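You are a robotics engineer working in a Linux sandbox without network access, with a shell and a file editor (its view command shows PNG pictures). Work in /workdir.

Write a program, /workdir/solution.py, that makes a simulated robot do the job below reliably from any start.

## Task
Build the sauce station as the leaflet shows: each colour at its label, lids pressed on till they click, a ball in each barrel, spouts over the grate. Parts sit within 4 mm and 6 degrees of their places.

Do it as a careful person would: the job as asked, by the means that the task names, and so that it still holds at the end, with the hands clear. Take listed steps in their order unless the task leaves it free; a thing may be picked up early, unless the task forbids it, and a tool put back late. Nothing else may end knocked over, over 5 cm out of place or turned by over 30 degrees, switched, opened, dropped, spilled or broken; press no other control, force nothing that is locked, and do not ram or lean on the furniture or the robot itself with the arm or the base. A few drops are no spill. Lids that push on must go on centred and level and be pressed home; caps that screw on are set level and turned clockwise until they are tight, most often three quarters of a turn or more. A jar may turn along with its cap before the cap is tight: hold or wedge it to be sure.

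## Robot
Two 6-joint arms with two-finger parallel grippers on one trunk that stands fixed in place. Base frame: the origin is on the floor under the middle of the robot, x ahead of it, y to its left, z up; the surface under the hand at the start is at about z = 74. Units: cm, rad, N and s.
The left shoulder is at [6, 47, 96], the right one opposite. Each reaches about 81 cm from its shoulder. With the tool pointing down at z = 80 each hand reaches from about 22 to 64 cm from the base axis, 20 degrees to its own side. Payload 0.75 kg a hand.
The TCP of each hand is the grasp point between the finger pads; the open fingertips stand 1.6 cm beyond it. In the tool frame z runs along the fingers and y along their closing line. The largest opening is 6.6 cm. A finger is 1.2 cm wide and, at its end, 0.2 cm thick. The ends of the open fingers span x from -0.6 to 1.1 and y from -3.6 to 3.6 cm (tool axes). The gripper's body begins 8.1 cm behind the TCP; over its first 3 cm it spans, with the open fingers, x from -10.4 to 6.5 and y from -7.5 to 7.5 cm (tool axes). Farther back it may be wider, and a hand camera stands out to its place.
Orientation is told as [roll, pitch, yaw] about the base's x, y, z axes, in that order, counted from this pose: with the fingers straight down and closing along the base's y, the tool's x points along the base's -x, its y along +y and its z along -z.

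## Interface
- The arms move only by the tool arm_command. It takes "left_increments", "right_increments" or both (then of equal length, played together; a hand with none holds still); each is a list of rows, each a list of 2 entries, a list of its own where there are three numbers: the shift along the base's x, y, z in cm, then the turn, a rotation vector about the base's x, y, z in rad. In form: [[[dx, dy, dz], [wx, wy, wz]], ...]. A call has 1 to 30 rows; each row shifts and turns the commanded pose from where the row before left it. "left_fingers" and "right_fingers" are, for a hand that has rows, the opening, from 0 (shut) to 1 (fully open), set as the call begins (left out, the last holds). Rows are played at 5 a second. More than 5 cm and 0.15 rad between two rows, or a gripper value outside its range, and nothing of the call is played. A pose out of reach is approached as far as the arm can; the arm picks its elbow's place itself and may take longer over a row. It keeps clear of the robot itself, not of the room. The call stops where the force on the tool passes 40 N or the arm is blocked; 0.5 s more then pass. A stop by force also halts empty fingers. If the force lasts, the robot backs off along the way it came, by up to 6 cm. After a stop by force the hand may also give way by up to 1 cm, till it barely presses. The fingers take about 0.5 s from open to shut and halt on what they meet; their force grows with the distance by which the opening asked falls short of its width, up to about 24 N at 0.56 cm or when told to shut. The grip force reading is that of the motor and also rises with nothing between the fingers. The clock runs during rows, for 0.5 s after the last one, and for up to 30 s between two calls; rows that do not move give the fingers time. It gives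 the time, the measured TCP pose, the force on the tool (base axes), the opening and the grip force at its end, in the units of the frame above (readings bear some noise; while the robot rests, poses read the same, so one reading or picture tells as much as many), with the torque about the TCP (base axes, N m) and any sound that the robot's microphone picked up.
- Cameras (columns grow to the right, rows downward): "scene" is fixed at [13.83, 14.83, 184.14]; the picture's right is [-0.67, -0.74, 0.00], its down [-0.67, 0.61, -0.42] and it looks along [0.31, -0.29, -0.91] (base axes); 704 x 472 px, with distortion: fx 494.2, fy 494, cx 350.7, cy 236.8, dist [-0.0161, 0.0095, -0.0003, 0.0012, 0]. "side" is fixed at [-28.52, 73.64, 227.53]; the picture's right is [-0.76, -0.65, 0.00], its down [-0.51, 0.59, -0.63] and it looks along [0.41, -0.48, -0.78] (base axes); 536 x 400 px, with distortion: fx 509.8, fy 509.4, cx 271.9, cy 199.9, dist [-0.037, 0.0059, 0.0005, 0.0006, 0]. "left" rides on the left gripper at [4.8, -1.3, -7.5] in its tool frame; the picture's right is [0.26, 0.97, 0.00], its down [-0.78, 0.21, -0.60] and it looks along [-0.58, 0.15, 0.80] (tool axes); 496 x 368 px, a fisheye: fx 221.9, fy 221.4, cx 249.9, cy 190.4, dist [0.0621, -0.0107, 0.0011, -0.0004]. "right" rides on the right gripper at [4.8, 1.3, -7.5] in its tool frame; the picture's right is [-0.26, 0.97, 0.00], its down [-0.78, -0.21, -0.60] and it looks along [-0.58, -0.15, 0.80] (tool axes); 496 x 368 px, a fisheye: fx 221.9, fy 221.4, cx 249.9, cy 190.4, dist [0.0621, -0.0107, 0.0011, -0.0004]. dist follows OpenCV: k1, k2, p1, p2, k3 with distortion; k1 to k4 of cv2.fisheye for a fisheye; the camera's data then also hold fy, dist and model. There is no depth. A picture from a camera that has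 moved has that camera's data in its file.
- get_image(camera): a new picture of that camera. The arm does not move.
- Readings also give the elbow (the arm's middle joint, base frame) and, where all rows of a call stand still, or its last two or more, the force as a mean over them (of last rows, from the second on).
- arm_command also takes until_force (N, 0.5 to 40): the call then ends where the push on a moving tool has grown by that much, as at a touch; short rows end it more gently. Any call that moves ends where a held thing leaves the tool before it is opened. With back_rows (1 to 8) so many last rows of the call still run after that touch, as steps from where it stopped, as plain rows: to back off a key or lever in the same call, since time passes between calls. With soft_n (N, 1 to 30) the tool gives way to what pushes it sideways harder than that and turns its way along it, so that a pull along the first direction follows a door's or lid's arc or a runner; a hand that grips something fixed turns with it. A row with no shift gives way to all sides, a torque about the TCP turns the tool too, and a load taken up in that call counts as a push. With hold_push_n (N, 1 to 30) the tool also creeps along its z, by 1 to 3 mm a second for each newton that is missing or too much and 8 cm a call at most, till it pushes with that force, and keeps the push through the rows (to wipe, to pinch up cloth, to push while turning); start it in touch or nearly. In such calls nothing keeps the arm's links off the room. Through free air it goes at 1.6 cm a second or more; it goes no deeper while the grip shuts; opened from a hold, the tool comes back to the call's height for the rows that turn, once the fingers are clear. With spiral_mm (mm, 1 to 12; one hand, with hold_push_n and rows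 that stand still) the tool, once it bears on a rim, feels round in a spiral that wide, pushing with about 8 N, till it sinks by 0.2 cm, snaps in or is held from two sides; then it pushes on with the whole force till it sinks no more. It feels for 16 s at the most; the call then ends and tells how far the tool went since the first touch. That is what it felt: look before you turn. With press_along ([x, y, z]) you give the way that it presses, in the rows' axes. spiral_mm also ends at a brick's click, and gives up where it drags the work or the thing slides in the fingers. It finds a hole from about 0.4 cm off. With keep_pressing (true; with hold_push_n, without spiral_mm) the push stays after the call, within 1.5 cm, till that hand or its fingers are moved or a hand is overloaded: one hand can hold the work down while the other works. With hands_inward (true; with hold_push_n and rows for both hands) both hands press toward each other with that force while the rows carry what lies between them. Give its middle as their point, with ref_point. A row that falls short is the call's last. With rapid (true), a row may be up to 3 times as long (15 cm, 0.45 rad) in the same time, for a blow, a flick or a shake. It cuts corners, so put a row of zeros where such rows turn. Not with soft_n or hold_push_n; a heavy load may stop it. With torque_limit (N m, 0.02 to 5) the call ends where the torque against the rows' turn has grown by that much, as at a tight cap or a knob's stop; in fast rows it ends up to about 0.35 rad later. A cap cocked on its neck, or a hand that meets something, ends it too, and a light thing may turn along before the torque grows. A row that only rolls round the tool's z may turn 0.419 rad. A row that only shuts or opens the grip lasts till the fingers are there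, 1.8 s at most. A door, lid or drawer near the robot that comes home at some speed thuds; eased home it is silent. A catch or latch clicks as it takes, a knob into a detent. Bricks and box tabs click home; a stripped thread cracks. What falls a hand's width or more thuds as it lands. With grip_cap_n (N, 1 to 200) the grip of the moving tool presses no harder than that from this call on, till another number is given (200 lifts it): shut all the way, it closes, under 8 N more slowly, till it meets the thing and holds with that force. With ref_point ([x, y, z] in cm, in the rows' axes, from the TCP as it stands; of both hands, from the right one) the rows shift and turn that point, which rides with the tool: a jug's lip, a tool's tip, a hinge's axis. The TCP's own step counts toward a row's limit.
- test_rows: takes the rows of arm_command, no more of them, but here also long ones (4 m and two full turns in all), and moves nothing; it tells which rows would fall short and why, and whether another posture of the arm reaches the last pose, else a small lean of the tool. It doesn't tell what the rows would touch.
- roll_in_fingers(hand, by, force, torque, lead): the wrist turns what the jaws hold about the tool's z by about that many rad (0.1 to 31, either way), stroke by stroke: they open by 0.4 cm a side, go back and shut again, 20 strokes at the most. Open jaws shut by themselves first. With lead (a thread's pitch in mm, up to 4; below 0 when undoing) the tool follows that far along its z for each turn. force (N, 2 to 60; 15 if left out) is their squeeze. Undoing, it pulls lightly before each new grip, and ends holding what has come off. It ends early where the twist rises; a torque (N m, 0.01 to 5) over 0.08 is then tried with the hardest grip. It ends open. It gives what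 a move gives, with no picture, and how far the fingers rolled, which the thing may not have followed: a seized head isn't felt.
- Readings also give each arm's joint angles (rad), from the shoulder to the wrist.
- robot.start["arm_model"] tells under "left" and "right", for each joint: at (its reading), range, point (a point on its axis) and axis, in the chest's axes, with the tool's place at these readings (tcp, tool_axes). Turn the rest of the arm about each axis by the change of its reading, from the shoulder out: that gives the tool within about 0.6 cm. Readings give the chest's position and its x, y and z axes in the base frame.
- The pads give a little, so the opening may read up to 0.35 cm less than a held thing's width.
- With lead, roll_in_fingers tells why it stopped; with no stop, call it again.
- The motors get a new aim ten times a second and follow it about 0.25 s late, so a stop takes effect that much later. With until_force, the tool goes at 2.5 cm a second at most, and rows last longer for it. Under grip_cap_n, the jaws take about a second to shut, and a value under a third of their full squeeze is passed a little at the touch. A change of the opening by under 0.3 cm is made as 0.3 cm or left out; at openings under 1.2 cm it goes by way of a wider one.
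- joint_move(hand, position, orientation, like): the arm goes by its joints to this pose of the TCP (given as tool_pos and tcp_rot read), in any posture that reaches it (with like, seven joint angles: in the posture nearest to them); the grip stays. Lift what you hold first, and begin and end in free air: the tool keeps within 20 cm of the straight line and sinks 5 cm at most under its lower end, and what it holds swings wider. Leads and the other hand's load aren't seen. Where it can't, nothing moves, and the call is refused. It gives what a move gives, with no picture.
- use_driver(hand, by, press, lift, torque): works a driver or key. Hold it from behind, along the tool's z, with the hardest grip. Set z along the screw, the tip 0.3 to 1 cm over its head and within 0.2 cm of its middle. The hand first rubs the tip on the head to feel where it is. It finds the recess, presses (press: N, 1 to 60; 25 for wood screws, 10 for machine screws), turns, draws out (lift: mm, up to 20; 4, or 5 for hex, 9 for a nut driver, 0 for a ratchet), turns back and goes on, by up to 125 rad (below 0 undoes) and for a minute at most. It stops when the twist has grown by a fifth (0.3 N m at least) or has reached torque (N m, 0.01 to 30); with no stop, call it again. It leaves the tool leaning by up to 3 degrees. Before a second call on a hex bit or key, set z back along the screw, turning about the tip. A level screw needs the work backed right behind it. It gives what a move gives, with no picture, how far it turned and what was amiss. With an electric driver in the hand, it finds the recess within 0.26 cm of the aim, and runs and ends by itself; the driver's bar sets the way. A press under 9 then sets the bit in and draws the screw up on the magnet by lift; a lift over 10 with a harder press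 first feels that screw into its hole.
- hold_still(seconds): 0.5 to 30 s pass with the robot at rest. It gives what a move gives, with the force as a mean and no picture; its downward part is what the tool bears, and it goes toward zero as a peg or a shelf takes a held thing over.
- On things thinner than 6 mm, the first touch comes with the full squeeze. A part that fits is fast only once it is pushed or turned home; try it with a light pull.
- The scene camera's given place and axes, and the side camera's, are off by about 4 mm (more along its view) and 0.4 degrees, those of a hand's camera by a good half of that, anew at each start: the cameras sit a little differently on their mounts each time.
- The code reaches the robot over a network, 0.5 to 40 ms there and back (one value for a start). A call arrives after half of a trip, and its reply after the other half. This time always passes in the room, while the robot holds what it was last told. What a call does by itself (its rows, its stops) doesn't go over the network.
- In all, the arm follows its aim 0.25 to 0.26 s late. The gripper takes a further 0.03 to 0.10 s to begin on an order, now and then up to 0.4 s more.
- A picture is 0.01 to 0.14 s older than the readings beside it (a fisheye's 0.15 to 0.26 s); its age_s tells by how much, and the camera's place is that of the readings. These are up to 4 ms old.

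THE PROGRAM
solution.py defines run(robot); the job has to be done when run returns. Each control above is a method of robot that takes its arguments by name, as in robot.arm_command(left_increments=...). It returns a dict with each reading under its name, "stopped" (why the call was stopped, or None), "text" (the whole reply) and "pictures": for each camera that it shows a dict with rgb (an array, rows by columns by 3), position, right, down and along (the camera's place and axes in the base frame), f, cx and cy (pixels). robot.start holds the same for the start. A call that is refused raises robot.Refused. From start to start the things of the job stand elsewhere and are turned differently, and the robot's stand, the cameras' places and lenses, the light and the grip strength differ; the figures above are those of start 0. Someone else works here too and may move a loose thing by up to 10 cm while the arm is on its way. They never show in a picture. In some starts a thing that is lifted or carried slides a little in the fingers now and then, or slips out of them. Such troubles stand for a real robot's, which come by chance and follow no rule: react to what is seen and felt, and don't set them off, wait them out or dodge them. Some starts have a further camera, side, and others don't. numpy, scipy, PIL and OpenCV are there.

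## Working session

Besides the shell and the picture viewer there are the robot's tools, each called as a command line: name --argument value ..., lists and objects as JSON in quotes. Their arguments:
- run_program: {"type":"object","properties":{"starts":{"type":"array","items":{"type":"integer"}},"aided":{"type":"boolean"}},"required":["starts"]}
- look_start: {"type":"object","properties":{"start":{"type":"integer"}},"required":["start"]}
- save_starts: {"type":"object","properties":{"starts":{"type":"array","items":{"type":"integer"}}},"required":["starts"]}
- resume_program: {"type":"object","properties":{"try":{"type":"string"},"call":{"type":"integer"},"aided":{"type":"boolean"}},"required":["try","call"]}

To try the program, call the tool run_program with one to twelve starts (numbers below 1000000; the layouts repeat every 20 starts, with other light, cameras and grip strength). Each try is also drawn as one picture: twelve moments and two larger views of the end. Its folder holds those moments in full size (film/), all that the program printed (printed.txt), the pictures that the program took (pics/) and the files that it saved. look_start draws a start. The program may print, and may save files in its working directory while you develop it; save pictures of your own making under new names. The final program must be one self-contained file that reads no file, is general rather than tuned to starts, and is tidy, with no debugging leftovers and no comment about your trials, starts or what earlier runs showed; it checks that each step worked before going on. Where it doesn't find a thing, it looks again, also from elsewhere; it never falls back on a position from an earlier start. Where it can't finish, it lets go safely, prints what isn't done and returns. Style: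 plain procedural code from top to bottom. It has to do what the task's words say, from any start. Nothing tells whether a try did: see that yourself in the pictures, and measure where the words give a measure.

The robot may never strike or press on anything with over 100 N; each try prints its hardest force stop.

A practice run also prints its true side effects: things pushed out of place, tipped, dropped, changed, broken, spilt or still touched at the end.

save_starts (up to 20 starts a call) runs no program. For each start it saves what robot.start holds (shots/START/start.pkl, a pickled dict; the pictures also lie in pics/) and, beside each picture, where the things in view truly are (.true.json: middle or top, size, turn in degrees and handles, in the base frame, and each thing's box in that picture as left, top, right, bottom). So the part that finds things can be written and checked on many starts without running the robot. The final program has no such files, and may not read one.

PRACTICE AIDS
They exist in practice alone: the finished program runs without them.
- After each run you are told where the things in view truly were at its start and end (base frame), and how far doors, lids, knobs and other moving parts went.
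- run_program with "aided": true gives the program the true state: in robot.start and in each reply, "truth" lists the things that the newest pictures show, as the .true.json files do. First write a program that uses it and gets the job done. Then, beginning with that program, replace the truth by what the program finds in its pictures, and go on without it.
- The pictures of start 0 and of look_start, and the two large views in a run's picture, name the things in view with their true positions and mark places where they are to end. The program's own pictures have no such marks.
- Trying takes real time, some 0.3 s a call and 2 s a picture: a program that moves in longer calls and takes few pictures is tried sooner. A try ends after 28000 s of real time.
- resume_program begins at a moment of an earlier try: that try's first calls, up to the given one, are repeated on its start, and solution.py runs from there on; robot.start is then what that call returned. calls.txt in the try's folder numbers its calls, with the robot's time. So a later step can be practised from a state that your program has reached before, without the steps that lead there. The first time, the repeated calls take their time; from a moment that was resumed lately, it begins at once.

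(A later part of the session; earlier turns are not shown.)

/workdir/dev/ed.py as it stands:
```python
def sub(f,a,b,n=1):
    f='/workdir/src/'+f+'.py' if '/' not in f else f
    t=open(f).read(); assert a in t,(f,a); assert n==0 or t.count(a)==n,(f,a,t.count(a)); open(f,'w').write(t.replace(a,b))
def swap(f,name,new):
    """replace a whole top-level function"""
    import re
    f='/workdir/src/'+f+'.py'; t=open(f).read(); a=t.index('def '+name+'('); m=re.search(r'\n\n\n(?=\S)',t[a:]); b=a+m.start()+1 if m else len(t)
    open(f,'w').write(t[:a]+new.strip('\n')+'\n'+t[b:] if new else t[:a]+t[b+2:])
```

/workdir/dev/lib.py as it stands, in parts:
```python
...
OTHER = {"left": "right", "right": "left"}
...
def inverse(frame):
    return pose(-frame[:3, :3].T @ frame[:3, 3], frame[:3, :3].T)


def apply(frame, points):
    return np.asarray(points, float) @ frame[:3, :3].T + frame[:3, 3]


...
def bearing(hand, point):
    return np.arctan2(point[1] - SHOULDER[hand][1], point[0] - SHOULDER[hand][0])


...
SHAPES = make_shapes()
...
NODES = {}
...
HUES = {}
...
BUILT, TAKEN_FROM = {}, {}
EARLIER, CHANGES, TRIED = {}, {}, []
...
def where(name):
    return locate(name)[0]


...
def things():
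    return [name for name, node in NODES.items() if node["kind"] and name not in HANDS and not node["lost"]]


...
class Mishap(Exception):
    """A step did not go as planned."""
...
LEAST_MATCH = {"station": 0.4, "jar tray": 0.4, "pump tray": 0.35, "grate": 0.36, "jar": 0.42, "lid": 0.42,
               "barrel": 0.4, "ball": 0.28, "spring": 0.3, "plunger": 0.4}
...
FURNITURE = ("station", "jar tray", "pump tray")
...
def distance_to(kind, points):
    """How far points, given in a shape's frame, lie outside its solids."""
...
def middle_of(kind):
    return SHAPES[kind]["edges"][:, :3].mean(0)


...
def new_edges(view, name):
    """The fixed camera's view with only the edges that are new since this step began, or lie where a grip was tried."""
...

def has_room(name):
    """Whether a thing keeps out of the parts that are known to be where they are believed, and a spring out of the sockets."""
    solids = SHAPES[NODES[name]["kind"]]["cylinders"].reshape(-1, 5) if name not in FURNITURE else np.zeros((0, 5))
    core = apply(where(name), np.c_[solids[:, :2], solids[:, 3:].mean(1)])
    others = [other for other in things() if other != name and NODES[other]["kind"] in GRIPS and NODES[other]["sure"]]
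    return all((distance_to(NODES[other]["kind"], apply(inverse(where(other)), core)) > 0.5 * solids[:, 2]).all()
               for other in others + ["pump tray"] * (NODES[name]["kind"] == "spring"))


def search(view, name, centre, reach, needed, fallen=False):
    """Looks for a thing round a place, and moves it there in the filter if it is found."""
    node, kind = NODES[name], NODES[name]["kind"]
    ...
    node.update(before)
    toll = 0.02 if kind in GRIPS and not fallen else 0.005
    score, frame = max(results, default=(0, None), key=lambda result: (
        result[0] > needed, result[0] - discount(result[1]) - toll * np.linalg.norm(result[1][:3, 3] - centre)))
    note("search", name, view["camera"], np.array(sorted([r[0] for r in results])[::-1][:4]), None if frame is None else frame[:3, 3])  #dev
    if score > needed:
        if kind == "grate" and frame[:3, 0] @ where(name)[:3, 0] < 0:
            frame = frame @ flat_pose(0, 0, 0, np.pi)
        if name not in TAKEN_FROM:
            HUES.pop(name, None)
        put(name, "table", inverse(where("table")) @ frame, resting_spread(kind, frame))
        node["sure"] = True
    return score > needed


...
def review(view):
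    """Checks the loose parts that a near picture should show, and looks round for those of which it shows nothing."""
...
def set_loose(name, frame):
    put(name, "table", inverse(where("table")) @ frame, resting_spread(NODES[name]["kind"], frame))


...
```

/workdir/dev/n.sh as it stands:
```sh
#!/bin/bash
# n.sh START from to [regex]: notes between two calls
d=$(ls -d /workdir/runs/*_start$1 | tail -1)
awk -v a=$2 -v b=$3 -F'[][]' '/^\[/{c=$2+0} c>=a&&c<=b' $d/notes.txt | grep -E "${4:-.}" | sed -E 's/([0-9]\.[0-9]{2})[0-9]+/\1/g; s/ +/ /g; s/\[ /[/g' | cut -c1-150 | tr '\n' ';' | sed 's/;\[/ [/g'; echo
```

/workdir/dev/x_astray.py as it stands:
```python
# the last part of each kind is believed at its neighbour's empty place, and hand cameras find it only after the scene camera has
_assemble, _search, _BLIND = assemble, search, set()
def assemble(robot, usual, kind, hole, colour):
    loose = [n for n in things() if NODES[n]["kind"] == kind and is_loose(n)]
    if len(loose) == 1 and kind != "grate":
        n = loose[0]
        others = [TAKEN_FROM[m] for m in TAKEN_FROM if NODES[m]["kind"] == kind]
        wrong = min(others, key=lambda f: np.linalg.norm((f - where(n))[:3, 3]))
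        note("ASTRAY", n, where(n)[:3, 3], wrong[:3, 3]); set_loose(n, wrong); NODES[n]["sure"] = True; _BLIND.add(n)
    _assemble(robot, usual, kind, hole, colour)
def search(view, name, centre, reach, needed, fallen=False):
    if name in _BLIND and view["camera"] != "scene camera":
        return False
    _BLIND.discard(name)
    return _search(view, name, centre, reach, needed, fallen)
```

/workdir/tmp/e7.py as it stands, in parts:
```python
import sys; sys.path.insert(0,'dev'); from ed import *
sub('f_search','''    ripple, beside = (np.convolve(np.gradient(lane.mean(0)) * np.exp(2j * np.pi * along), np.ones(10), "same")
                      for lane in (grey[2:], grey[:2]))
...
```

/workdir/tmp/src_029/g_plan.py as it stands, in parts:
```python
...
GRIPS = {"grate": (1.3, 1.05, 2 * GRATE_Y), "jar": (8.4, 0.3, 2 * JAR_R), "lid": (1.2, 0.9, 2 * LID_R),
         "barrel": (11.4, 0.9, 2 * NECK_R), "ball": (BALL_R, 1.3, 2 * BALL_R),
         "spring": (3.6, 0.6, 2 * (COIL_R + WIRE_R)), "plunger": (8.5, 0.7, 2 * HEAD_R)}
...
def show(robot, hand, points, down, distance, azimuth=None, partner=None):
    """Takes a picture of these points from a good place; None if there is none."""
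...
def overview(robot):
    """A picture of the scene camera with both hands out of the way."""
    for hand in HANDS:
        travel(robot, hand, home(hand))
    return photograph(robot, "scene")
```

```bash
cd /workdir && ./py - <<'E'
from ed import *
sub('f_search','''        if name not in TAKEN_FROM:
            HUES.pop(name, None)
''','''        if name in HUES and name not in TAKEN_FROM:
            # This may be another part of the kind, so new samples of its colour have to outvote the old ones.
            HUES[name] = [np.median(HUES[name], 0)]
''')
swap('f_search','has_room','''
def has_room(name):
    """Whether a thing keeps out of its fellows and of the parts whose places are sure, and a spring out of the sockets."""
    kind = NODES[name]["kind"]
    solids = SHAPES[kind]["cylinders"].reshape(-1, 5) if name not in FURNITURE else np.zeros((0, 5))
    core = apply(where(name), np.c_[solids[:, :2], solids[:, 3:].mean(1)])
    others = [other for other in things()
              if other != name and NODES[other]["kind"] in GRIPS and (NODES[other]["sure"] or NODES[other]["kind"] == kind)]
    return all((distance_to(NODES[other]["kind"], apply(inverse(where(other)), core)) > 0.5 * solids[:, 2]).all()
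               for other in others + ["pump tray"] * (kind == "spring"))
''')
swap('i_job','seek','''
def look_round(robot, hand, name, count, fallen):
    """Whether a loose part is found near where it is believed to be, from one of so many sides."""
    kind = NODES[name]["kind"]
    sides = ((hand, 1.1, 24, 0), (hand, 0.8, 28, 0.7), (OTHER[hand], 0.8, 28, 0), (hand, 0.9, 24, -0.7))
    for eye, down, distance, aside in sides[:count]:
        place = apply(where(name), middle_of(kind))
        view = show(robot, eye, place[None], down, distance, bearing(eye, place) + aside)
        if view:
            review(view)
            if search(view, name, place, 16, LEAST_MATCH[kind] + 0.08, fallen) or NODES[name]["sure"]:
                return True
    TRIED.append(where(name))
    return False


def seek(robot, hand, name):
    """Looks for a loose part round its last place and wherever the fixed camera suggests, first upright if never held."""
    kind, last = NODES[name]["kind"], where(name)
    if name in TAKEN_FROM:
        CHANGES[name] = new_edges(overview(robot), name)
        rounds = ((0, True), (45, True), (45, True))
    else:
        rounds = ((0, False), (20, False), (0, True), (45, True))
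    for attempt, (reach, fallen) in enumerate(rounds):
        if attempt == 2:
            CHANGES.pop(name, None)
        if reach:
            scene, centre = overview(robot), where("station") if fallen else last
            search(CHANGES.get(name, scene), name, centre[:3, 3], reach, LEAST_MATCH[kind] - 0.1, fallen)
            NODES[name]["sure"] = False
        if look_round(robot, hand, name, 4 if reach else 2, fallen):
            return
        set_loose(name, last)
    raise Mishap(f"the {kind} cannot be found")
''')
E
python build.py dev/x_astray.py; grep -n "def travel" -A34 src/g_plan.py; cat dev/x_drop.py
```

```text
90:def travel(robot, hand, goal, width=None):
91-    widest = None if width is None else max(width, ARMS[hand]["width"])
92-    follow(robot, hand, route(hand, goal, widest), width)
93-
94-
95-def home(hand):
96-    return joints_for(hand, pose(SHOULDER[hand] + (24, 3 * np.sign(SHOULDER[hand][1]), 10), tool_turn(0, 0.1)))
97-
98-
99-def has_fallen(name):
100-    """Whether a part lies on its side, or did so when it was taken."""
101-    return lies(TAKEN_FROM[name] if NODES[name]["parent"] in HANDS else where(name))
102-
103-
104-def by_rod(name):
105-    """Whether this is a plunger that has to be held by its rod: when it lies, the spout bars the way to its head."""
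106-    return NODES[name]["kind"] == "plunger" and has_fallen(name)
107-
108-
109-def grip_of(name):
110-    return ROD_GRIP if by_rod(name) else GRIPS[NODES[name]["kind"]]
111-
112-
113-def grip_on(name, tilt, azimuth, along=0.0):
114-    """The tool's pose in a part's frame."""
115-    height, depth, _ = grip_of(name)
116-    turn = tool_turn(azimuth, tilt)
117-    return pose((along, 0, height) - turn @ (FINGER_MIDDLE, 0, depth), turn)
118-
119-
120-def opening(name, room):
121-    return min(grip_of(name)[2] + 2 * room, FULL_WIDTH)
122-
123-
124-def posture_costs(hand, tools, width, lifts, any_way_round=False):


_job = run
_ODDS = {"grate": 0.0, "jar": 0.0, "lid": 0.0, "barrel": 1, "ball": 0.0, "spring": 1, "plunger": 1}
class _Dropper:
    """Practice only: lets go of some parts in mid-carry."""
    def __init__(self, robot):
        self._r = robot; self.start = robot.start; self.Refused = robot.Refused
        self.rng = np.random.default_rng(int(robot.start["pictures"]["scene"]["rgb"].sum()))
        self.plan = {k: int(self.rng.integers(3 if k != "grate" else 1)) for k, p in _ODDS.items() if self.rng.random() < p}
    def __getattr__(self, name): return getattr(self._r, name)
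    def arm_command(self, **kw):
        hand = "left" if "left_increments" in kw else "right"; rows = kw[hand + "_increments"]
        kind = NODES[carried(hand)[0]]["kind"] if carried(hand) else None
        if kind in self.plan and sum(k[0] == kind for k in BUILT) == self.plan[kind] and np.hypot(*np.sum(rows, 0)[0][:2]) > 6:
            del self.plan[kind]; m = 1 + int(self.rng.random() * 0.55 * len(rows))
            self._r.arm_command(**{hand + "_increments": rows[:m]})
            self._r.arm_command(**{hand + "_increments": rows[m:m + 1] + [[[0, 0, 0], [0, 0, 0]]] * 3, hand + "_fingers": 1.0})
            r = self._r.arm_command(**{hand + "_increments": [[[0, 0, 0], [0, 0, 0]]] * 5, hand + "_fingers": 0.0})
            return dict(r, stopped="DROPPED")
        return self._r.arm_command(**kw)
def run(robot):
    _job(_Dropper(robot))
```

run_program --starts '[339,342,347,353]'

```text
start 339: the program ran to its end; ended at 2354 s after 1062 calls; force stops 0; side effects: none; picture: runs/038_start339/film.png
truly, at the start (base frame, cm): sauce station middle [55.5, -3.9, 77.3], turned -44.0 degrees; brown sauce jar middle [58.8, 17.5, 79.4], turned -90.0 degrees; pump barrel middle [47.7, -25.0, 80.4], turned -87.0 degrees; valve ball middle [39.8, 33.2, 75.2], turned -90.0 degrees; pump spring middle [40.2, -25.9, 76.6], turned -87.0 degrees; brown plunger middle [59.0, -37.6, 79.1], turned -87.0 degrees; yellow sauce jar middle [58.8, 34.9, 79.4], turned -90.0 degrees; pump barrel middle [48.0, -31.6, 80.4], turned -87.0 degrees; valve ball middle [39.8, 26.2, 75.2], turned -90.0 degrees; pump spring middle [40.6, -32.3, 76.6], turned -87.0 degrees; yellow plunger middle [58.3, -24.4, 79.1], turned -87.0 degrees; red sauce jar middle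 [58.8, 26.2, 79.4], turned -90.0 degrees; pump barrel middle [48.4, -38.2, 80.4], turned -87.0 degrees; valve ball middle [39.8, 19.2, 75.2], turned -90.0 degrees; pump spring middle [40.9, -38.6, 76.6], turned -87.0 degrees; red plunger middle [58.6, -31.0, 79.1], turned -87.0 degrees
truly, at the end (base frame, cm): sauce station middle [47.0, -5.5, 77.3], turned -4.0 degrees; brown sauce jar middle [38.7, -1.8, 80.2], turned -113.0 degrees; pump barrel middle [55.9, -2.9, 82.4], turned -33.0 degrees; valve ball middle [47.3, -2.5, 78.4], turned -120.0 degrees; pump spring middle [55.9, -2.8, 88.9], turned -119.0 degrees; brown plunger middle [38.5, -4.7, 88.4], turned -4.0 degrees; yellow sauce jar middle [47.3, -2.4, 80.2], turned -157.0 degrees; pump barrel middle [47.2, -2.5, 82.4], turned -43.0 degrees; valve ball middle [55.9, -2.8, 78.4], turned -114.0 degrees; pump spring middle [47.2, -2.5, 88.9], turned -22.0 degrees; yellow plunger middle [47.0, -5.5, 88.4], turned -4.0 degrees; red sauce jar middle [55.9, -2.9, 80.2], turned -62.0 degrees; pump barrel middle [38.6, -1.7, 82.4], turned -41.0 degrees; valve ball middle [38.6, -1.8, 78.4], turned -104.0 degrees; pump spring middle [38.5, -1.8, 88.9], turned -47.0 degrees; red plunger middle [55.7, -5.9, 88.4], turned -5.0 degrees
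mishap 110 jar 1 the jar is not where it was
mishap 144 jar 1 the jar does not go in
mishap 214 jar 2 the jar is not where it was
mishap 296 lid 0 the lid does not go in
mishap 383 lid 1 the lid is not where it was
mishap 510 barrel 2 the barrel is not where it was
mishap 517 barrel 2 the barrel is not where it was
mishap 654 ball 2 the ball is not where it was
mishap 764 spring 2 the spring is not where it was
mishap 875 plunger 2 the plunger is not where it was
mishap 936 plunger 2 the plunger does not sit right
mishap 939 plunger 2 the plunger is not where it was
mishap 978 plunger 2 the plunger cannot be found
mishap 995 plunger 2 the plunger is out of reach
mishap 1002 plunger 2 the plunger is out of reach
mishap 1009 plunger 2 the plunger is out of reach
mishap 1016 plunger 2 the plunger is out of reach
mishap 1023 plunger 2 the plunger is out of reach
mishap 1030 plunger 2 the plunger is out of reach
mishap 1037 plunger 2 the plunger is out of reach
mishap 1044 plunger 2 the plunger is out of reach
mishap 1051 plunger 2 the plunger is out of reach
mishap 1058 plunger 2 the plunger is out of reach
Stopped because the plunger is out of reach. Steps not done: plunger.
calls 1062 real 1498 cpu 466

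start 342: the program ran to its end; ended at 1636 s after 813 calls; force stops 0; side effects: none; picture: runs/038_start342/film.png
truly, at the start (base frame, cm): sauce station middle [54.0, -8.5, 77.3], turned -150.0 degrees; brown sauce jar middle [58.8, 12.5, 79.4], turned -90.0 degrees; pump barrel middle [49.0, -27.3, 80.4], turned -92.0 degrees; valve ball middle [39.8, 28.2, 75.2], turned -90.0 degrees; pump spring middle [41.5, -27.5, 76.6], turned -92.0 degrees; brown plunger middle [59.2, -40.8, 79.1], turned -92.0 degrees; yellow sauce jar middle [58.8, 29.9, 79.4], turned -90.0 degrees; pump barrel middle [48.8, -33.9, 80.4], turned -92.0 degrees; valve ball middle [39.8, 21.2, 75.2], turned -90.0 degrees; pump spring middle [41.3, -33.9, 76.6], turned -92.0 degrees; yellow plunger middle [59.6, -27.7, 79.1], turned -92.0 degrees; red sauce jar middle [58.8, 21.2, 79.4], turned -90.0 degrees; pump barrel middle [48.5, -40.5, 80.4], turned -92.0 degrees; valve ball middle [39.8, 14.2, 75.2], turned -90.0 degrees; pump spring middle [41.1, -40.3, 76.6], turned -92.0 degrees; red plunger middle [59.4, -34.2, 79.1], turned -92.0 degrees
truly, at the end (base frame, cm): sauce station middle [40.9, -7.2, 77.3], turned -91.0 degrees; brown sauce jar middle [44.2, 1.4, 80.2], turned -112.0 degrees; pump barrel middle [44.1, 1.4, 82.4], turned -81.0 degrees; valve ball middle [44.0, 1.5, 78.4], turned -111.0 degrees; pump spring middle [44.2, 1.3, 88.9], turned -116.0 degrees; brown plunger middle [59.4, -41.5, 79.0], turned -91.0 degrees; yellow sauce jar middle [44.2, -7.3, 80.2], turned -140.0 degrees; pump barrel middle [43.9, -15.8, 82.4], turned -73.0 degrees; valve ball middle [44.0, -7.3, 78.5], turned -90.0 degrees; pump spring middle [44.1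, -7.4, 89.0], turned -70.0 degrees; yellow plunger middle [59.8, -28.2, 79.0], turned -92.0 degrees; red sauce jar middle [44.0, -15.9, 80.2], turned -150.0 degrees; pump barrel middle [44.1, -7.4, 82.5], turned -53.0 degrees; valve ball middle [43.9, -15.8, 78.4], turned -130.0 degrees; pump spring middle [41.4, -41.2, 76.6], turned -92.0 degrees; red plunger middle [59.6, -34.8, 79.0], turned -92.0 degrees
mishap 209 jar 2 the jar is not where it was
mishap 324 lid 2 the lid does not go in
mishap 363 lid 1 the lid is not where it was
mishap 475 barrel 1 the barrel is not where it was
mishap 482 barrel 1 the barrel is not where it was
mishap 604 ball 0 the ball is not where it was
mishap 715 spring 2 the spring is not where it was
mishap 730 spring 2 the spring is not where it was
mishap 737 spring 2 the spring is not where it was
mishap 746 spring 2 the spring is not where it was
mishap 753 spring 2 the spring is not where it was
mishap 760 spring 2 the spring is not where it was
mishap 767 spring 2 the spring is not where it was
mishap 776 spring 2 the spring is not where it was
mishap 783 spring 2 the spring is not where it was
mishap 790 spring 2 the spring is not where it was
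mishap 799 spring 2 the spring is not where it was
mishap 808 spring 2 the spring is not where it was
Stopped because the spring is not where it was. Steps not done: spring, plunger.
calls 813 real 953 cpu 222

start 347: the program ran to its end; ended at 1875 s after 987 calls; force stops 0; side effects: none; picture: runs/038_start347/film.png
truly, at the start (base frame, cm): sauce station middle [50.2, -3.7, 77.3], turned 139.0 degrees; brown sauce jar middle [53.8, 17.5, 79.4], turned -90.0 degrees; pump barrel middle [46.1, -24.9, 80.4], turned -90.0 degrees; valve ball middle [34.8, 33.2, 75.2], turned -90.0 degrees; pump spring middle [38.6, -25.4, 76.6], turned -90.0 degrees; brown plunger middle [56.8, -38.0, 79.1], turned -90.0 degrees; yellow sauce jar middle [53.8, 34.9, 79.4], turned -90.0 degrees; pump barrel middle [46.1, -31.5, 80.4], turned -90.0 degrees; valve ball middle [34.8, 26.2, 75.2], turned -90.0 degrees; pump spring middle [38.6, -31.8, 76.6], turned -90.0 degrees; yellow plunger middle [56.7, -24.8, 79.1], turned -90.0 degrees; red sauce jar middle [53.8, 26.2, 79.4], turned -90.0 degrees; pump barrel middle [46.1, -38.1, 80.4], turned -90.0 degrees; valve ball middle [34.8, 19.2, 75.2], turned -90.0 degrees; pump spring middle [38.6, -38.2, 76.6], turned -90.0 degrees; red plunger middle [56.8, -31.4, 79.1], turned -90.0 degrees
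truly, at the end (base frame, cm): sauce station middle [39.5, -2.1, 77.3], turned -88.0 degrees; brown sauce jar middle [42.4, 6.6, 80.2], turned -108.0 degrees; pump barrel middle [43.1, -10.7, 82.4], turned -76.0 degrees; pump spring middle [42.3, 6.6, 88.9], turned -111.0 degrees; brown plunger middle [39.3, 6.4, 88.4], turned -86.0 degrees; yellow sauce jar middle [42.8, -2.0, 80.2], turned -129.0 degrees; pump barrel middle [42.4, 6.5, 82.4], turned -29.0 degrees; pump spring middle [42.9, -2.0, 88.9], turned -80.0 degrees; yellow plunger middle [39.9, -2.2, 88.4], turned -87.0 degrees; red sauce jar middle [43.1, -10.6, 80.2], turned -75.0 degrees; pump barrel middle [42.9, -2.0, 82.4], turned -50.0 degrees; pump spring middle [43.1, -10.7, 88.9], turned -61.0 degrees; red plunger middle [40.1, -10.7, 88.4], turned -88.0 degrees; drip grate middle [34.8, -2.4, 76.1], turned 92.0 degrees; brown pump lid middle [42.4, 6.6, 85.4], turned -115.0 degrees; yellow pump lid middle [42.8, -2.0, 85.4], turned 92.0 degrees
mishap 261 jar 2 the jar is not where it was
mishap 411 lid 1 the lid is not where it was
mishap 533 barrel 0 the barrel is not where it was
mishap 663 ball 0 the ball is not where it was
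mishap 790 spring 2 the spring is not where it was
mishap 833 spring 2 the spring does not go in
mishap 924 plunger 1 the plunger is not where it was
The sauce station is built.
calls 987 real 1090 cpu 198

start 353: the program ran to its end; ended at 661 s after 269 calls; force stops 1, the hardest at 40 N; side effects: none; picture: runs/038_start353/film.png
truly, at the start (base frame, cm): sauce station middle [42.3, -17.1, 77.3], turned 167.0 degrees; brown sauce jar middle [50.5, 6.8, 79.4], turned -90.0 degrees; pump barrel middle [35.4, -36.2, 80.4], turned -86.0 degrees; valve ball middle [31.4, 22.4, 75.2], turned -90.0 degrees; pump spring middle [27.9, -37.3, 76.6], turned -86.0 degrees; brown plunger middle [47.0, -48.6, 79.1], turned -86.0 degrees; yellow sauce jar middle [50.4, 24.2, 79.4], turned -90.0 degrees; pump barrel middle [35.9, -42.8, 80.4], turned -86.0 degrees; valve ball middle [31.5, 15.4, 75.2], turned -90.0 degrees; pump spring middle [28.4, -43.7, 76.6], turned -86.0 degrees; yellow plunger middle [46.0, -35.4, 79.1], turned -86.0 degrees; red sauce jar middle [50.5, 15.5, 79.4], turned -90.0 degrees; pump barrel middle [36.4, -49.4, 80.4], turned -86.0 degrees; valve ball middle [31.5, 8.4, 75.2], turned -90.0 degrees; pump spring middle [28.9, -50.1, 76.6], turned -86.0 degrees; red plunger middle [46.5, -42.0, 79.1], turned -86.0 degrees
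truly, at the end (base frame, cm): sauce station middle [39.8, -9.6, 77.3], turned -4.0 degrees; brown sauce jar middle [50.5, 6.8, 79.4], turned -90.0 degrees; pump barrel middle [35.2, -35.7, 80.4], turned -84.0 degrees; valve ball middle [31.4, 22.4, 75.2], turned -90.0 degrees; pump spring middle [27.8, -36.7, 76.6], turned -86.0 degrees; brown plunger middle [46.8, -48.2, 79.0], turned -85.0 degrees; yellow sauce jar middle [50.4, 24.2, 79.4], turned -90.0 degrees; pump barrel middle [35.7, -42.3, 80.4], turned -83.0 degrees; valve ball middle [31.5, 15.4, 75.2], turned -90.0 degrees; pump spring middle [28.2, -43.1, 76.6], turned -86.0 degrees; yellow plunger middle [45.8, -34.9, 79.0], turned -87.0 degrees; red sauce jar middle [50.5, 15.5, 79.4], turned -90.0 degrees; pump barrel middle [36.2, -48.9, 80.4], turned -84.0 degrees; valve ball middle [31.5, 8.4, 75.2], turned -90.0 degrees; pump spring middle [28.7, -49.4, 76.6], turned -86.0 degrees; red plunger middle [46.3, -41.5, 79.0], turned -87.0 degrees
mishap 174 grate row 10 (right hand): the held thing left the tool
mishap 179 grate the grate does not sit right
mishap 182 grate the grate is out of reach
mishap 193 grate the grate is out of reach
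mishap 201 grate the grate is out of reach
mishap 210 grate the grate is out of reach
mishap 219 grate the grate is out of reach
mishap 228 grate the grate is out of reach
mishap 237 grate the grate is out of reach
mishap 246 grate the grate is out of reach
mishap 255 grate the grate is out of reach
mishap 264 grate the grate is out of reach
Stopped because the grate is out of reach. Steps not done: grate, jar, lid, barrel, ball, spring, plunger.
calls 269 real 321 cpu 79
```

```bash
cd /workdir; dev/n.sh 339 895 996; echo; dev/n.sh 342 712 762; echo; dev/n.sh 353 160 202
```

```text
[895] grip plunger 3.42 [897] lifted plunger 2 0.52 3.42 [897] place plunger 2 0 1.92 0. [904] align [-0.01 0.1 4.33] [-0.3 0.34 -0.14] [0.43, 0.58] [0.49, 0.65] [911] align [-0.06 0.01 -0.25] [0.53 -0.15 0.15] [0.36, 0.49] [0.48, 0.7] [913] lowered 1.2 [0.07 -0.04 0.19] 0.18 [915] lowered 4.97 [0.19 0.31 0.44] 1.02 [919] inspect plunger 2 left 0.45 [920] inspect plunger 2 right 0.62 [920] placed plunger 2 [0.04 -0.03 0.2 ] 0.73 -0.54 [925] inspect plunger 1 left None [926] inspect plunger 1 right 0.6 [926] placed plunger 1 [0.05 -0.14 0.07] 1.08 -1.22 [930] inspect plunger 0 left None [931] inspect plunger 0 right 0.59 [931] placed plunger 0 [0.01 -0.11 0.11] 0.9 -0.53 [935] inspect plunger 2 left None [936] inspect plunger 2 right 0.5 [936] placed plunger 2 [0.03 -0.02 0.1 ] 0.55 5.97 [936] ASTRAY plunger 2 [38.38 -1.33 83.45] [61.3 -22.96 74.28] [936] plan plunger 2 right 3.85 15. 0 [939] missing plunger 2 -0.03 [939] before plunger 2 -0.03 [939] MISHAP plunger 2 the plunger is not where it was [948] missing plunger 2 -0.06 [950] missing plunger 2 -0.13 [953] search plunger 2 scene camera [0.19 0.19 0.19 0.19] [49.68 -14.18 74.68] [956] missing plunger 2 -0.08 [956] search plunger 2 right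 camera [0.07 0. 0. 0. ] [59.72 -20.41 74.36] [956] search plunger 2 right camera [0.28 0.28 0.27 0.26] [56.14 -21.88 75.02] [958] missing plunger 2 -0.13 [958] search plunger 2 right camera [0.11 0.09 0.08 0.08] [64.87 -23.69 74.35] [958] search plunger 2 right camera [0.21 0.18 0.18 0.18] [65.3 -35.43 74.36] [961] search plunger 2 left camera [0.26 0.19 0.19 0.18] [82.62 -18.69 74.65] [963] missing plunger 2 -0.03 [963] search plunger 2 right camera [0.16 0.16 0.16 0.15] [63.76 -22.04 74.38] [963] search plunger 2 right camera [0.17 0.15 0.15 0.15] [63.82 -22.34 74.37] [967] search plunger 2 scene camera [0.46 0.43 0.42 0.42] [26.89 -29.47 74.73] [969] missing plunger 2 0.05 [969] search plunger 2 right camera [0.15 0.13 0.13 0.09] [19.22 -24.21 73.98] [969] search plunger 2 right camera [0.21 0.21 0.2 0.19] [21.06 -35.77 74.63] [972] missing plunger 2 0.09 [972] search plunger 2 right camera [0.28 0.27 0.26 0.26] [27.68 -26.63 73.94] [972] search plunger 2 right camera [0.36 0.35 0.35 0.34] [19.68 -23.75 74.57] [975] missing plunger 2 -0.02 [975] search plunger 2 left camera [0.24 0.22 0.21 0.2 ] [25.17 -24.08 73.92] [975] search plunger 2 left camera [0.26 0.25 0.24 0.24] [17.4 -28.03 74.72] [978] missing plunger 2 -0.02 [978] search plunger 2 right camera [0.15 0. 0. 0. ] [36.42 -22.24 74.36] [978] search plunger 2 right camera [0.45 0.4 0.36 0.26] [33.76 -29.95 74.64] [978] MISHAP plunger 2 the plunger cannot be found [988] missing plunger 2 -0.06 [988] search plunger 2 right camera [0.04 0. 0. 0. ] [59.66 -20.49 74.35] [988] search plunger 2 right camera [0.29 0.26 0.25 0.24] [54.83 -24.39 74.95] [990] missing plunger 2 -0.12 [990] search plunger 2 right camera [0.08 0.08 0.07 0.07] [64.75 -23.92 74.38] [990] search plunger 2 right camera [0.22 0.19 0.18 0.16] [65.34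 -35.49 74.32] [993] search plunger 2 scene camera [0.5 0.46 0.45 0.45] [26.91 -29.55 74.4 ] [995] search plunger 2 right camera [0.51 0.39 0.38 0.35] [26.91 -29.56 74.4 ] [995] plan plunger 2 right inf 110. 0 [995] plan plunger 2 left inf 110. 0 [995] MISHAP plunger 2 the plunger is out of reach;

[715] missing spring 2 0.05 [715] before spring 2 0.05 [715] MISHAP spring 2 the spring is not where it was [719] missing spring 2 0.1 [721] missing spring 2 0.12 [725] search spring 2 scene camera [0.37 0.37 0.37 0.37] [35.14 -15.1 75.51] [727] missing spring 2 0.3 [727] search spring 2 right camera [0.39 0.38 0.38 0.38] [35.26 -8.82 75.51] [727] search spring 2 right camera [0.41 0.4 0.4 0.39] [35.3 -8.69 75.5 ] [727] plan spring 2 right 1.91 25. 2 [730] missing spring 2 0.11 [730] search spring 2 right camera [0.23 0.23 0.22 0.22] [35.19 -0.46 75.51] [730] before spring 2 0.11 [730] MISHAP spring 2 the spring is not where it was [734] search spring 2 right camera [0.47 0.46 0.44 0.44] [35.35 -0.17 75.5 ] [734] plan spring 2 right 1.67 25. 2 [737] missing spring 2 0.12 [737] search spring 2 right camera [0.18 0.16 0.16 0.15] [34.81 -2.62 75.48] [737] before spring 2 0.12 [737] MISHAP spring 2 the spring is not where it was [741] missing spring 2 0.3 [741] search spring 2 right camera [0.28 0.28 0.27 0.27] [35.13 -4.93 75.52] [741] search spring 2 right camera [0.28 0.28 0.27 0.24] [35.08 -4.93 75.51] [743] search spring 2 right camera [0.37 0.34 0.34 0.34] [35.33 -0.04 75.51] [743] plan spring 2 right 1.68 25. 2 [746] missing spring 2 0.15 [746] search spring 2 right camera [0.16 0.16 0.16 0.16] [34.64 -2.62 75.49] [746] before spring 2 0.15 [746] MISHAP spring 2 the spring is not where it was [750] search spring 2 right camera [0.26 0.26 0.26 0.24] [35.14 -4.52 75.5 ] [750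] plan spring 2 right 1.68 25. 2 [753] missing spring 2 0.16 [753] search spring 2 right camera [0.15 0.15 0.15 0.14] [34.73 -2.66 75.5 ] [753] before spring 2 0.16 [753] MISHAP spring 2 the spring is not where it was [757] search spring 2 right camera [0.24 0.24 0.24 0.24] [35.2 -3.93 75.51] [757] plan spring 2 right 1.67 25. 2 [760] missing spring 2 0.15 [760] search spring 2 right camera [0.15 0.15 0.14 0.13] [34.6 -2.63 75.49] [760] before spring 2 0.15 [760] MISHAP spring 2 the spring is not where it was;

[161] slot shift right camera -0.01 [161] slots 10.74 [161] before grate 0.83 [161] slots 10.74 [162] down [0.2 0.01 0.18] [164] at grip [-0.09 0.03 -0.2 ] [165] grip grate 4.94 [167] slot shift right camera -0.06 [167] lifted grate 0.9 4.94 [167] place grate 1 3.82 0. [172] STOPPED stopped in row 10 (right hand): the held thing left the tool; the commanded pose is now the measured one [174] MISHAP grate stopped in row 10 (right hand): the held thing left the tool; the commanded pose is now the measured one [178] inspect grate left 0.63 [178] slots 6.69 [179] inspect grate right 0.8 [179] slots 11.5 [179] placed grate [-0.16 -0.46 0.42] 0.27 3.65 [179] MISHAP grate the grate does not sit right [182] plan grate right inf 20.05 1 [182] plan grate left inf 20.05 1 [182] MISHAP grate the grate is out of reach [193] slots 12.37 [193] slots 11.86 [193] slots 12.44 [193] slots 12.33 [193] slots 12.37 [193] slots 11.74 [193] slots 11.81 [193] slots 12.41 [193] slots 10.97 [193] slots 12.43 [193] slots 12.37 [193] slots 12.31 [193] slots 12.43 [193] slots 12.41 [193] slots 10.66 [193] slots 12.32 [193] slots 10.4 [193] slots 12.37 [193] slots 12.34 [193] slots 11.79 [193] slots 10.13 [193] slots 12.48 [193] slots 12.57 [193] slots 9.04 [193] slots 10.39 [193] search grate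 right camera [1.35 1.34 1.26 1.25] [41.07 -14.56 75.55] [193] plan grate right inf 20.05 1 [193] plan grate left inf 20.05 1 [193] MISHAP grate the grate is out of reach [201] slots 11.9 [201] slots 11.71 [201] slots 11.67 [201] slots 11.73 [201] slots 11.67 [201] slots 11.69 [201] slots 11.75 [201] slots 11.72 [201] slots 11.67 [201] slots 11.48 [201] slots 11.67 [201] slots 10.98 [201] slots 11.69 [201] slots 10.69 [201] slots 10.54 [201] slots 11.7 [201] slots 11.7 [201] slots 11.3 [201] slots 10.26 [201] slots 11.39 [201] slots 10.26 [201] slots 10.29 [201] slots 11.67 [201] slots 10.68 [201] slots 9.12 [201] search grate right camera [1.39 1.37 1.37 1.37] [41.07 -14.59 75.54] [201] plan grate right inf 20.05 1 [201] plan grate left inf 20.05 1 [201] MISHAP grate the grate is out of reach;
```

```bash
cd /workdir && sed -n 1,32p src/b_shapes.py; grep -n '"grate"' src/b_shapes.py src/g_plan.py; sed -n 124,166p src/g_plan.py; sed -n 1,75p src/h_slide.py; ./py dev/see.py 353 3 520 178:grate:15+ 179:grate:15+ 193:grate:15 201:grate:15 189:grate:17 170:grate:15
```

```text
# ---------------------------------------------------------------- the kit's shapes

# Each part has its origin at its foot and z along its axis; the station's front is its -y.
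BLOCK_X, BLOCK_FRONT, BLOCK_BACK, BLOCK_FOOT, BLOCK_TOP = 13.52, -1.1, 7.64, 0.23, 6.56
HOLE_PITCH, HOLE_Y, HOLE_R, HOLE_MOUTH, HOLE_FLOOR = 8.6, 3.13, 2.87, 2.92, 1.2
APRON_X, APRON_FRONT, APRON_TOP = 13.47, -7.6, 1.56
RECESS_X, RECESS_FRONT, RECESS_BACK, RECESS_FLOOR = 12.2, -7.19, -1.81, 1.2
LABEL_X, LABEL_LOW, LABEL_HIGH = 3.47, 3.51, 6.02
JAR_R, JAR_BORE, JAR_TOP = 2.75, 2.44, 9.9
LID_R, LID_HOLE, LID_PLUG, LID_RIM, LID_TOP = 2.86, 1.25, 2.35, 0.6, 1.56
TUBE_R, NECK_R, FLANGE_R, FLANGE_LOW, FLANGE_HIGH, BARREL_TOP = 1.19, 1.2, 1.8, 9.81, 10.19, 11.98
BORE_R, BORE_MOUTH, BORE_CHAMFER = 0.86, 0.94, 0.12
BALL_R, BALL_SEAT, TUBE_TIP_R, ROD_TIP_R = 0.75, 2.0, 1.08, 0.68
COIL_R, WIRE_R, COIL_LOW, COIL_HIGH, SPRING_TOP = 1.53, 0.12, 0.26, 4.1, 4.42
ROD_R, HEAD_R, HEAD_LOW, HEAD_TOP, CROWN_R, CROWN_LOW = 0.77, 1.79, 7.6, 9.57, 1.51, 9.17
SPOUT_R, SPOUT_Z, SPOUT_BEND, BEND_Z, SPOUT_END, SPOUT_END_Z = 0.43, 8.56, 6.6, 8.2, 7.63, 6.75
GRATE_X, GRATE_Y, GRATE_TOP, PLATE_X, PLATE_Y, PLATE_TOP, SLOT_PITCH = 12.06, 2.48, 1.62, 11.56, 2.12, 1.8, 0.985
TRAY_FLOOR, RIM_TOP, TRAY_TOP = 0.4, 0.95, 1.09
JAR_TRAY_X, JAR_TRAY_NEAR, JAR_TRAY_FAR, SEAT_PITCH = 13.32, -4.89, 24.04, 7.0
PUMP_TRAY_LEFT, PUMP_TRAY_RIGHT, PUMP_TRAY_NEAR, PUMP_TRAY_FAR = -9.38, 17.25, -11.88, 17.88
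SOCKET_PITCH, SOCKET_TOP, BARREL_SOCKET_R, ROD_SOCKET_R, ROD_SOCKET_Y, GRATE_PLACE = 6.6, 3.85, 1.67, 1.26, 13.82, 13.9
TIP_BACK, TIP_FRONT, TIP_THICK, PAD_BACK, PAD_GAP, EDGE_FRONT, EDGE_THICK = -0.13, 0.83, 0.23, -1.26, 0.32, 1.46, 1.57


def curve(points, radius=0.0):
    """One edge; with a radius, the two outlines of a tube round it."""
    points = np.asarray(points, float)
    rows = np.c_[(points[1:] + points[:-1]) / 2, np.diff(points, axis=0), np.full(len(points) - 1, radius)]
    return np.r_[rows, rows * [1, 1, 1, -1, -1, -1, 1]] if radius else rows

src/b_shapes.py:115:        "grate": shape(rectangle(-GRATE_X, GRATE_X, -GRATE_Y, GRATE_Y, GRATE_TOP, 0.3, (30, 10))
src/g_plan.py:6:GRIPS = {"grate": (1.3, 1.05, 2 * GRATE_Y), "jar": (8.4, 0.3, 2 * JAR_R), "lid": (1.2, 0.9, 2 * LID_R),
src/g_plan.py:146:    if kind == "grate":
src/g_plan.py:157:    costs += ((abs(ways) - (0.4 * (kind not in ("grate", "ball")), 0)) ** 2 @ (12 if kind == "ball" else 2, 0.15))[:, None]
def posture_costs(hand, tools, width, lifts, any_way_round=False):
    """How awkward each tool pose is, with the way up from it; infinite where it cannot be had."""
    costs, postures, owners = np.full(len(tools), np.inf), [], []
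    for index, tool in enumerate(tools):
        aside = wrap(np.arctan2(-tool[0, 1], tool[1, 1]) - bearing(hand, tool[:3, 3]))
        if abs(aside) >= 1.9 and not any_way_round:
            continue
        column = [joints_for(hand, shifted(tool, (0, 0, lift))) for lift in lifts]
        if all(joints is not None for joints in column):
            costs[index] = max(map(strain, column)) + 0.6 * min(abs(aside), 1.9) ** 2
            postures, owners = postures + column[:2], owners + [index] * 2
    if postures:
        gaps = clearances(hand, postures, width, [home(OTHER[hand])], loaded=False)
        crowding = sum(3 * np.maximum(1.4 - gap, 0) ** 2 * (0.3 if name == "table" else 1) for name, gap in gaps.items())
        np.add.at(costs, owners, np.where(least(gaps) < 0.02, np.inf, crowding) * np.tile((1, 0.3), len(owners) // 2))
    return costs


def plan_grip(hand, name, goal, headroom):
    """The grip, in the part's frame, that suits both the part's place and its goal; with its cost."""
    kind, here, fallen = NODES[name]["kind"], where(name), has_fallen(name)
    tilts = SIDE_TILTS[abs(SIDE_TILTS) > 1.1 * by_rod(name)] if fallen else TILTS
    if kind == "grate":
        ways, around = np.array(list(product(TILTS - 0.35, np.linspace(-6, 6, 11)))), (0, np.pi)
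    else:
        ways, around = np.c_[tilts, 0 * tilts], AROUND
    grips = [grip_on(name, tilt, azimuth, along * np.cos(azimuth)) for tilt, along in ways for azimuth in around]
    picks, places = (posture_costs(hand, frame @ grips, opening(name, room), (0, 2.5, lift), fallen).reshape(len(ways), -1)
                     for frame, room, lift in ((here, 0.8, 5), (goal, 0.4, headroom)))
    if kind == "plunger" and not fallen:
        costs = picks + places + np.where(abs(np.sin(AROUND)) < 0.6, np.inf, 2 * np.cos(AROUND) ** 2)
    else:
        costs = picks if kind == "ball" else picks + places.min(1, keepdims=True)
    costs += ((abs(ways) - (0.4 * (kind not in ("grate", "ball")), 0)) ** 2 @ (12 if kind == "ball" else 2, 0.15))[:, None]
    return grips[costs.argmin()], costs.min()


def eye_pose(hand, target, azimuth, down, distance):
    """The tool pose from which the hand's camera looks at a point from below the fingertips."""
    turn, ray = tool_turn(azimuth, 1.08 - down), spin(2, azimuth) @ (np.cos(down), 0, -np.sin(down))
    return pose(target - distance * ray - turn @ NODES[hand + " camera"]["pose"][:3, 3], turn)




# ---------------------------------------------------------------- sliding the station within reach of both arms

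# Places on the table are complex numbers here, and the station's turn is a unit complex number.
HOLES = np.array([(hole - 1) * HOLE_PITCH + 1j * HOLE_Y for hole in range(3)])
OUTLINE = np.array([x + 1j * y for x in np.linspace(-BLOCK_X, BLOCK_X, 5) for y in (APRON_FRONT, BLOCK_BACK)])
BALANCE, FRICTION_RADIUS = 2j, 11.0
PEG, PEG_DEPTH, PEG_PLAY, EASY_REACH, PEG_REACH = np.array([0.3, 0, 0.3]), 1.2, 1.7, 64.0, 69.0
# The shut fingers catch in one of the three holes or, to draw the station forwards only, behind the front lip of its recess.
CATCHES = np.r_[HOLES, HOLES.real + 1j * (RECESS_FRONT + PEG_PLAY + 0.5)]


def flat(name):
    frame = where(name)
    return complex(*frame[:2, 3]), np.exp(1j * yaw_of(frame))


def reach_of(hand, places):
    return abs(places - complex(*SHOULDER[hand][:2]))


def dragged(place, turn, peg, shift):
    """Where the station gets to when a point of it is drawn a short way."""
    lever = turn * (peg - BALANCE)
    after = turn * np.exp(1j * (lever.conj() * shift).imag / (FRICTION_RADIUS ** 2 + abs(lever) ** 2))
    return place + (turn - after) * peg + shift, after


def room_round(place, turn):
    """How far the station is from the trays, and from the table's near edge, which runs just before them."""
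    points, room, edge = place[:, None] + turn[:, None] * OUTLINE, 99.0, 99.0
    for tray, left, right, near, far in (("jar tray", -JAR_TRAY_X, JAR_TRAY_X, JAR_TRAY_NEAR, JAR_TRAY_FAR),
                                         ("pump tray", PUMP_TRAY_LEFT, PUMP_TRAY_RIGHT, PUMP_TRAY_NEAR, PUMP_TRAY_FAR)):
        origin, axis = flat(tray)
        local = (points - origin) / axis
        room = np.minimum(room, np.max([left - local.real, local.real - right, near - local.imag, local.imag - far], 0).min(1))
        edge = min(edge, (origin + axis * ((left + right) / 2 + 1j * near)).real - 1.5)
    return room, points.real.min(1) - edge


def awkwardness(place, turn):
    """How badly a place of the station suits the work of both arms."""
    holes = place[:, None] + turn[:, None] * HOLES
    room, edge = room_round(place, turn)
    stretch = np.array([reach_of("left", holes).max(1) - 68.5, reach_of("right", holes).max(1) - 65.5])
    excess = [*stretch, 0.25 * (abs(np.angle(turn * np.exp(0.75j), deg=True)) - 40), 1.5 * (0.5 - room), -1.5 * edge]
    return (np.hypot(np.maximum(excess, 0), 1.5) - 1.5).sum(0) + 0.4 * (np.clip(stretch - 4, 0, 5) ** 2).sum(0)


def plan_strokes(failed, margin, gain):
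    """The first of the strokes that best bring the station into reach, as (catch, shift); None if none gains this much."""
    place, turn = (np.array([part]) for part in flat("station"))
    spent, first, best = np.zeros(1), None, (awkwardness(place, turn)[0] - gain, None)
    least_room = min(margin, room_round(place, turn)[0][0] - 0.2)
    ways = np.exp(2j * np.pi * np.arange(20) / 20)
    for _ in range(6):
        source, catch, way = (part.ravel() for part in np.meshgrid(range(len(place)), range(len(CATCHES)), ways))
        source, catch, way = (part[(catch < 3) | ((way / turn[source]).imag < -0.85)] for part in (source, catch, way))
        place, turn, spent, ends = place[source], turn[source], spent[source] + np.where(catch < 3, 0.7, 1.2), []
        needed, usable = {hand: reach_of(hand, place + turn * CATCHES[catch]) for hand in HANDS}, True
        for length in range(1, 15):
            for spot, direction in failed:
                spent = spent + 0.5 * (abs(place + turn * CATCHES[catch] - spot) < 5) * ((way / direction).real > 0.85)
            place, turn = dragged(place, turn, CATCHES[catch], way)
            room, edge = room_round(place, turn)
            needed = {hand: np.maximum(needed[hand], reach_of(hand, place + turn * CATCHES[catch])) for hand in HANDS}
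            reach, usable = np.minimum(*needed.values()), usable & (room > least_room) & (edge > -3.5)
            keep, effort = usable & (reach < PEG_REACH), 0.03 * length + 0.3 * np.maximum(reach - EASY_REACH, 0)
            if length in (2, 3, 5, 7, 10, 14):
                stroke = np.c_[catch, length * way] if first is None else first[source]
                ends.append((place[keep], turn[keep], (spent + effort)[keep], stroke[keep]))
        place, turn, spent, first = (np.concatenate(part) for part in zip(*ends))
        if not len(place):
            break
```

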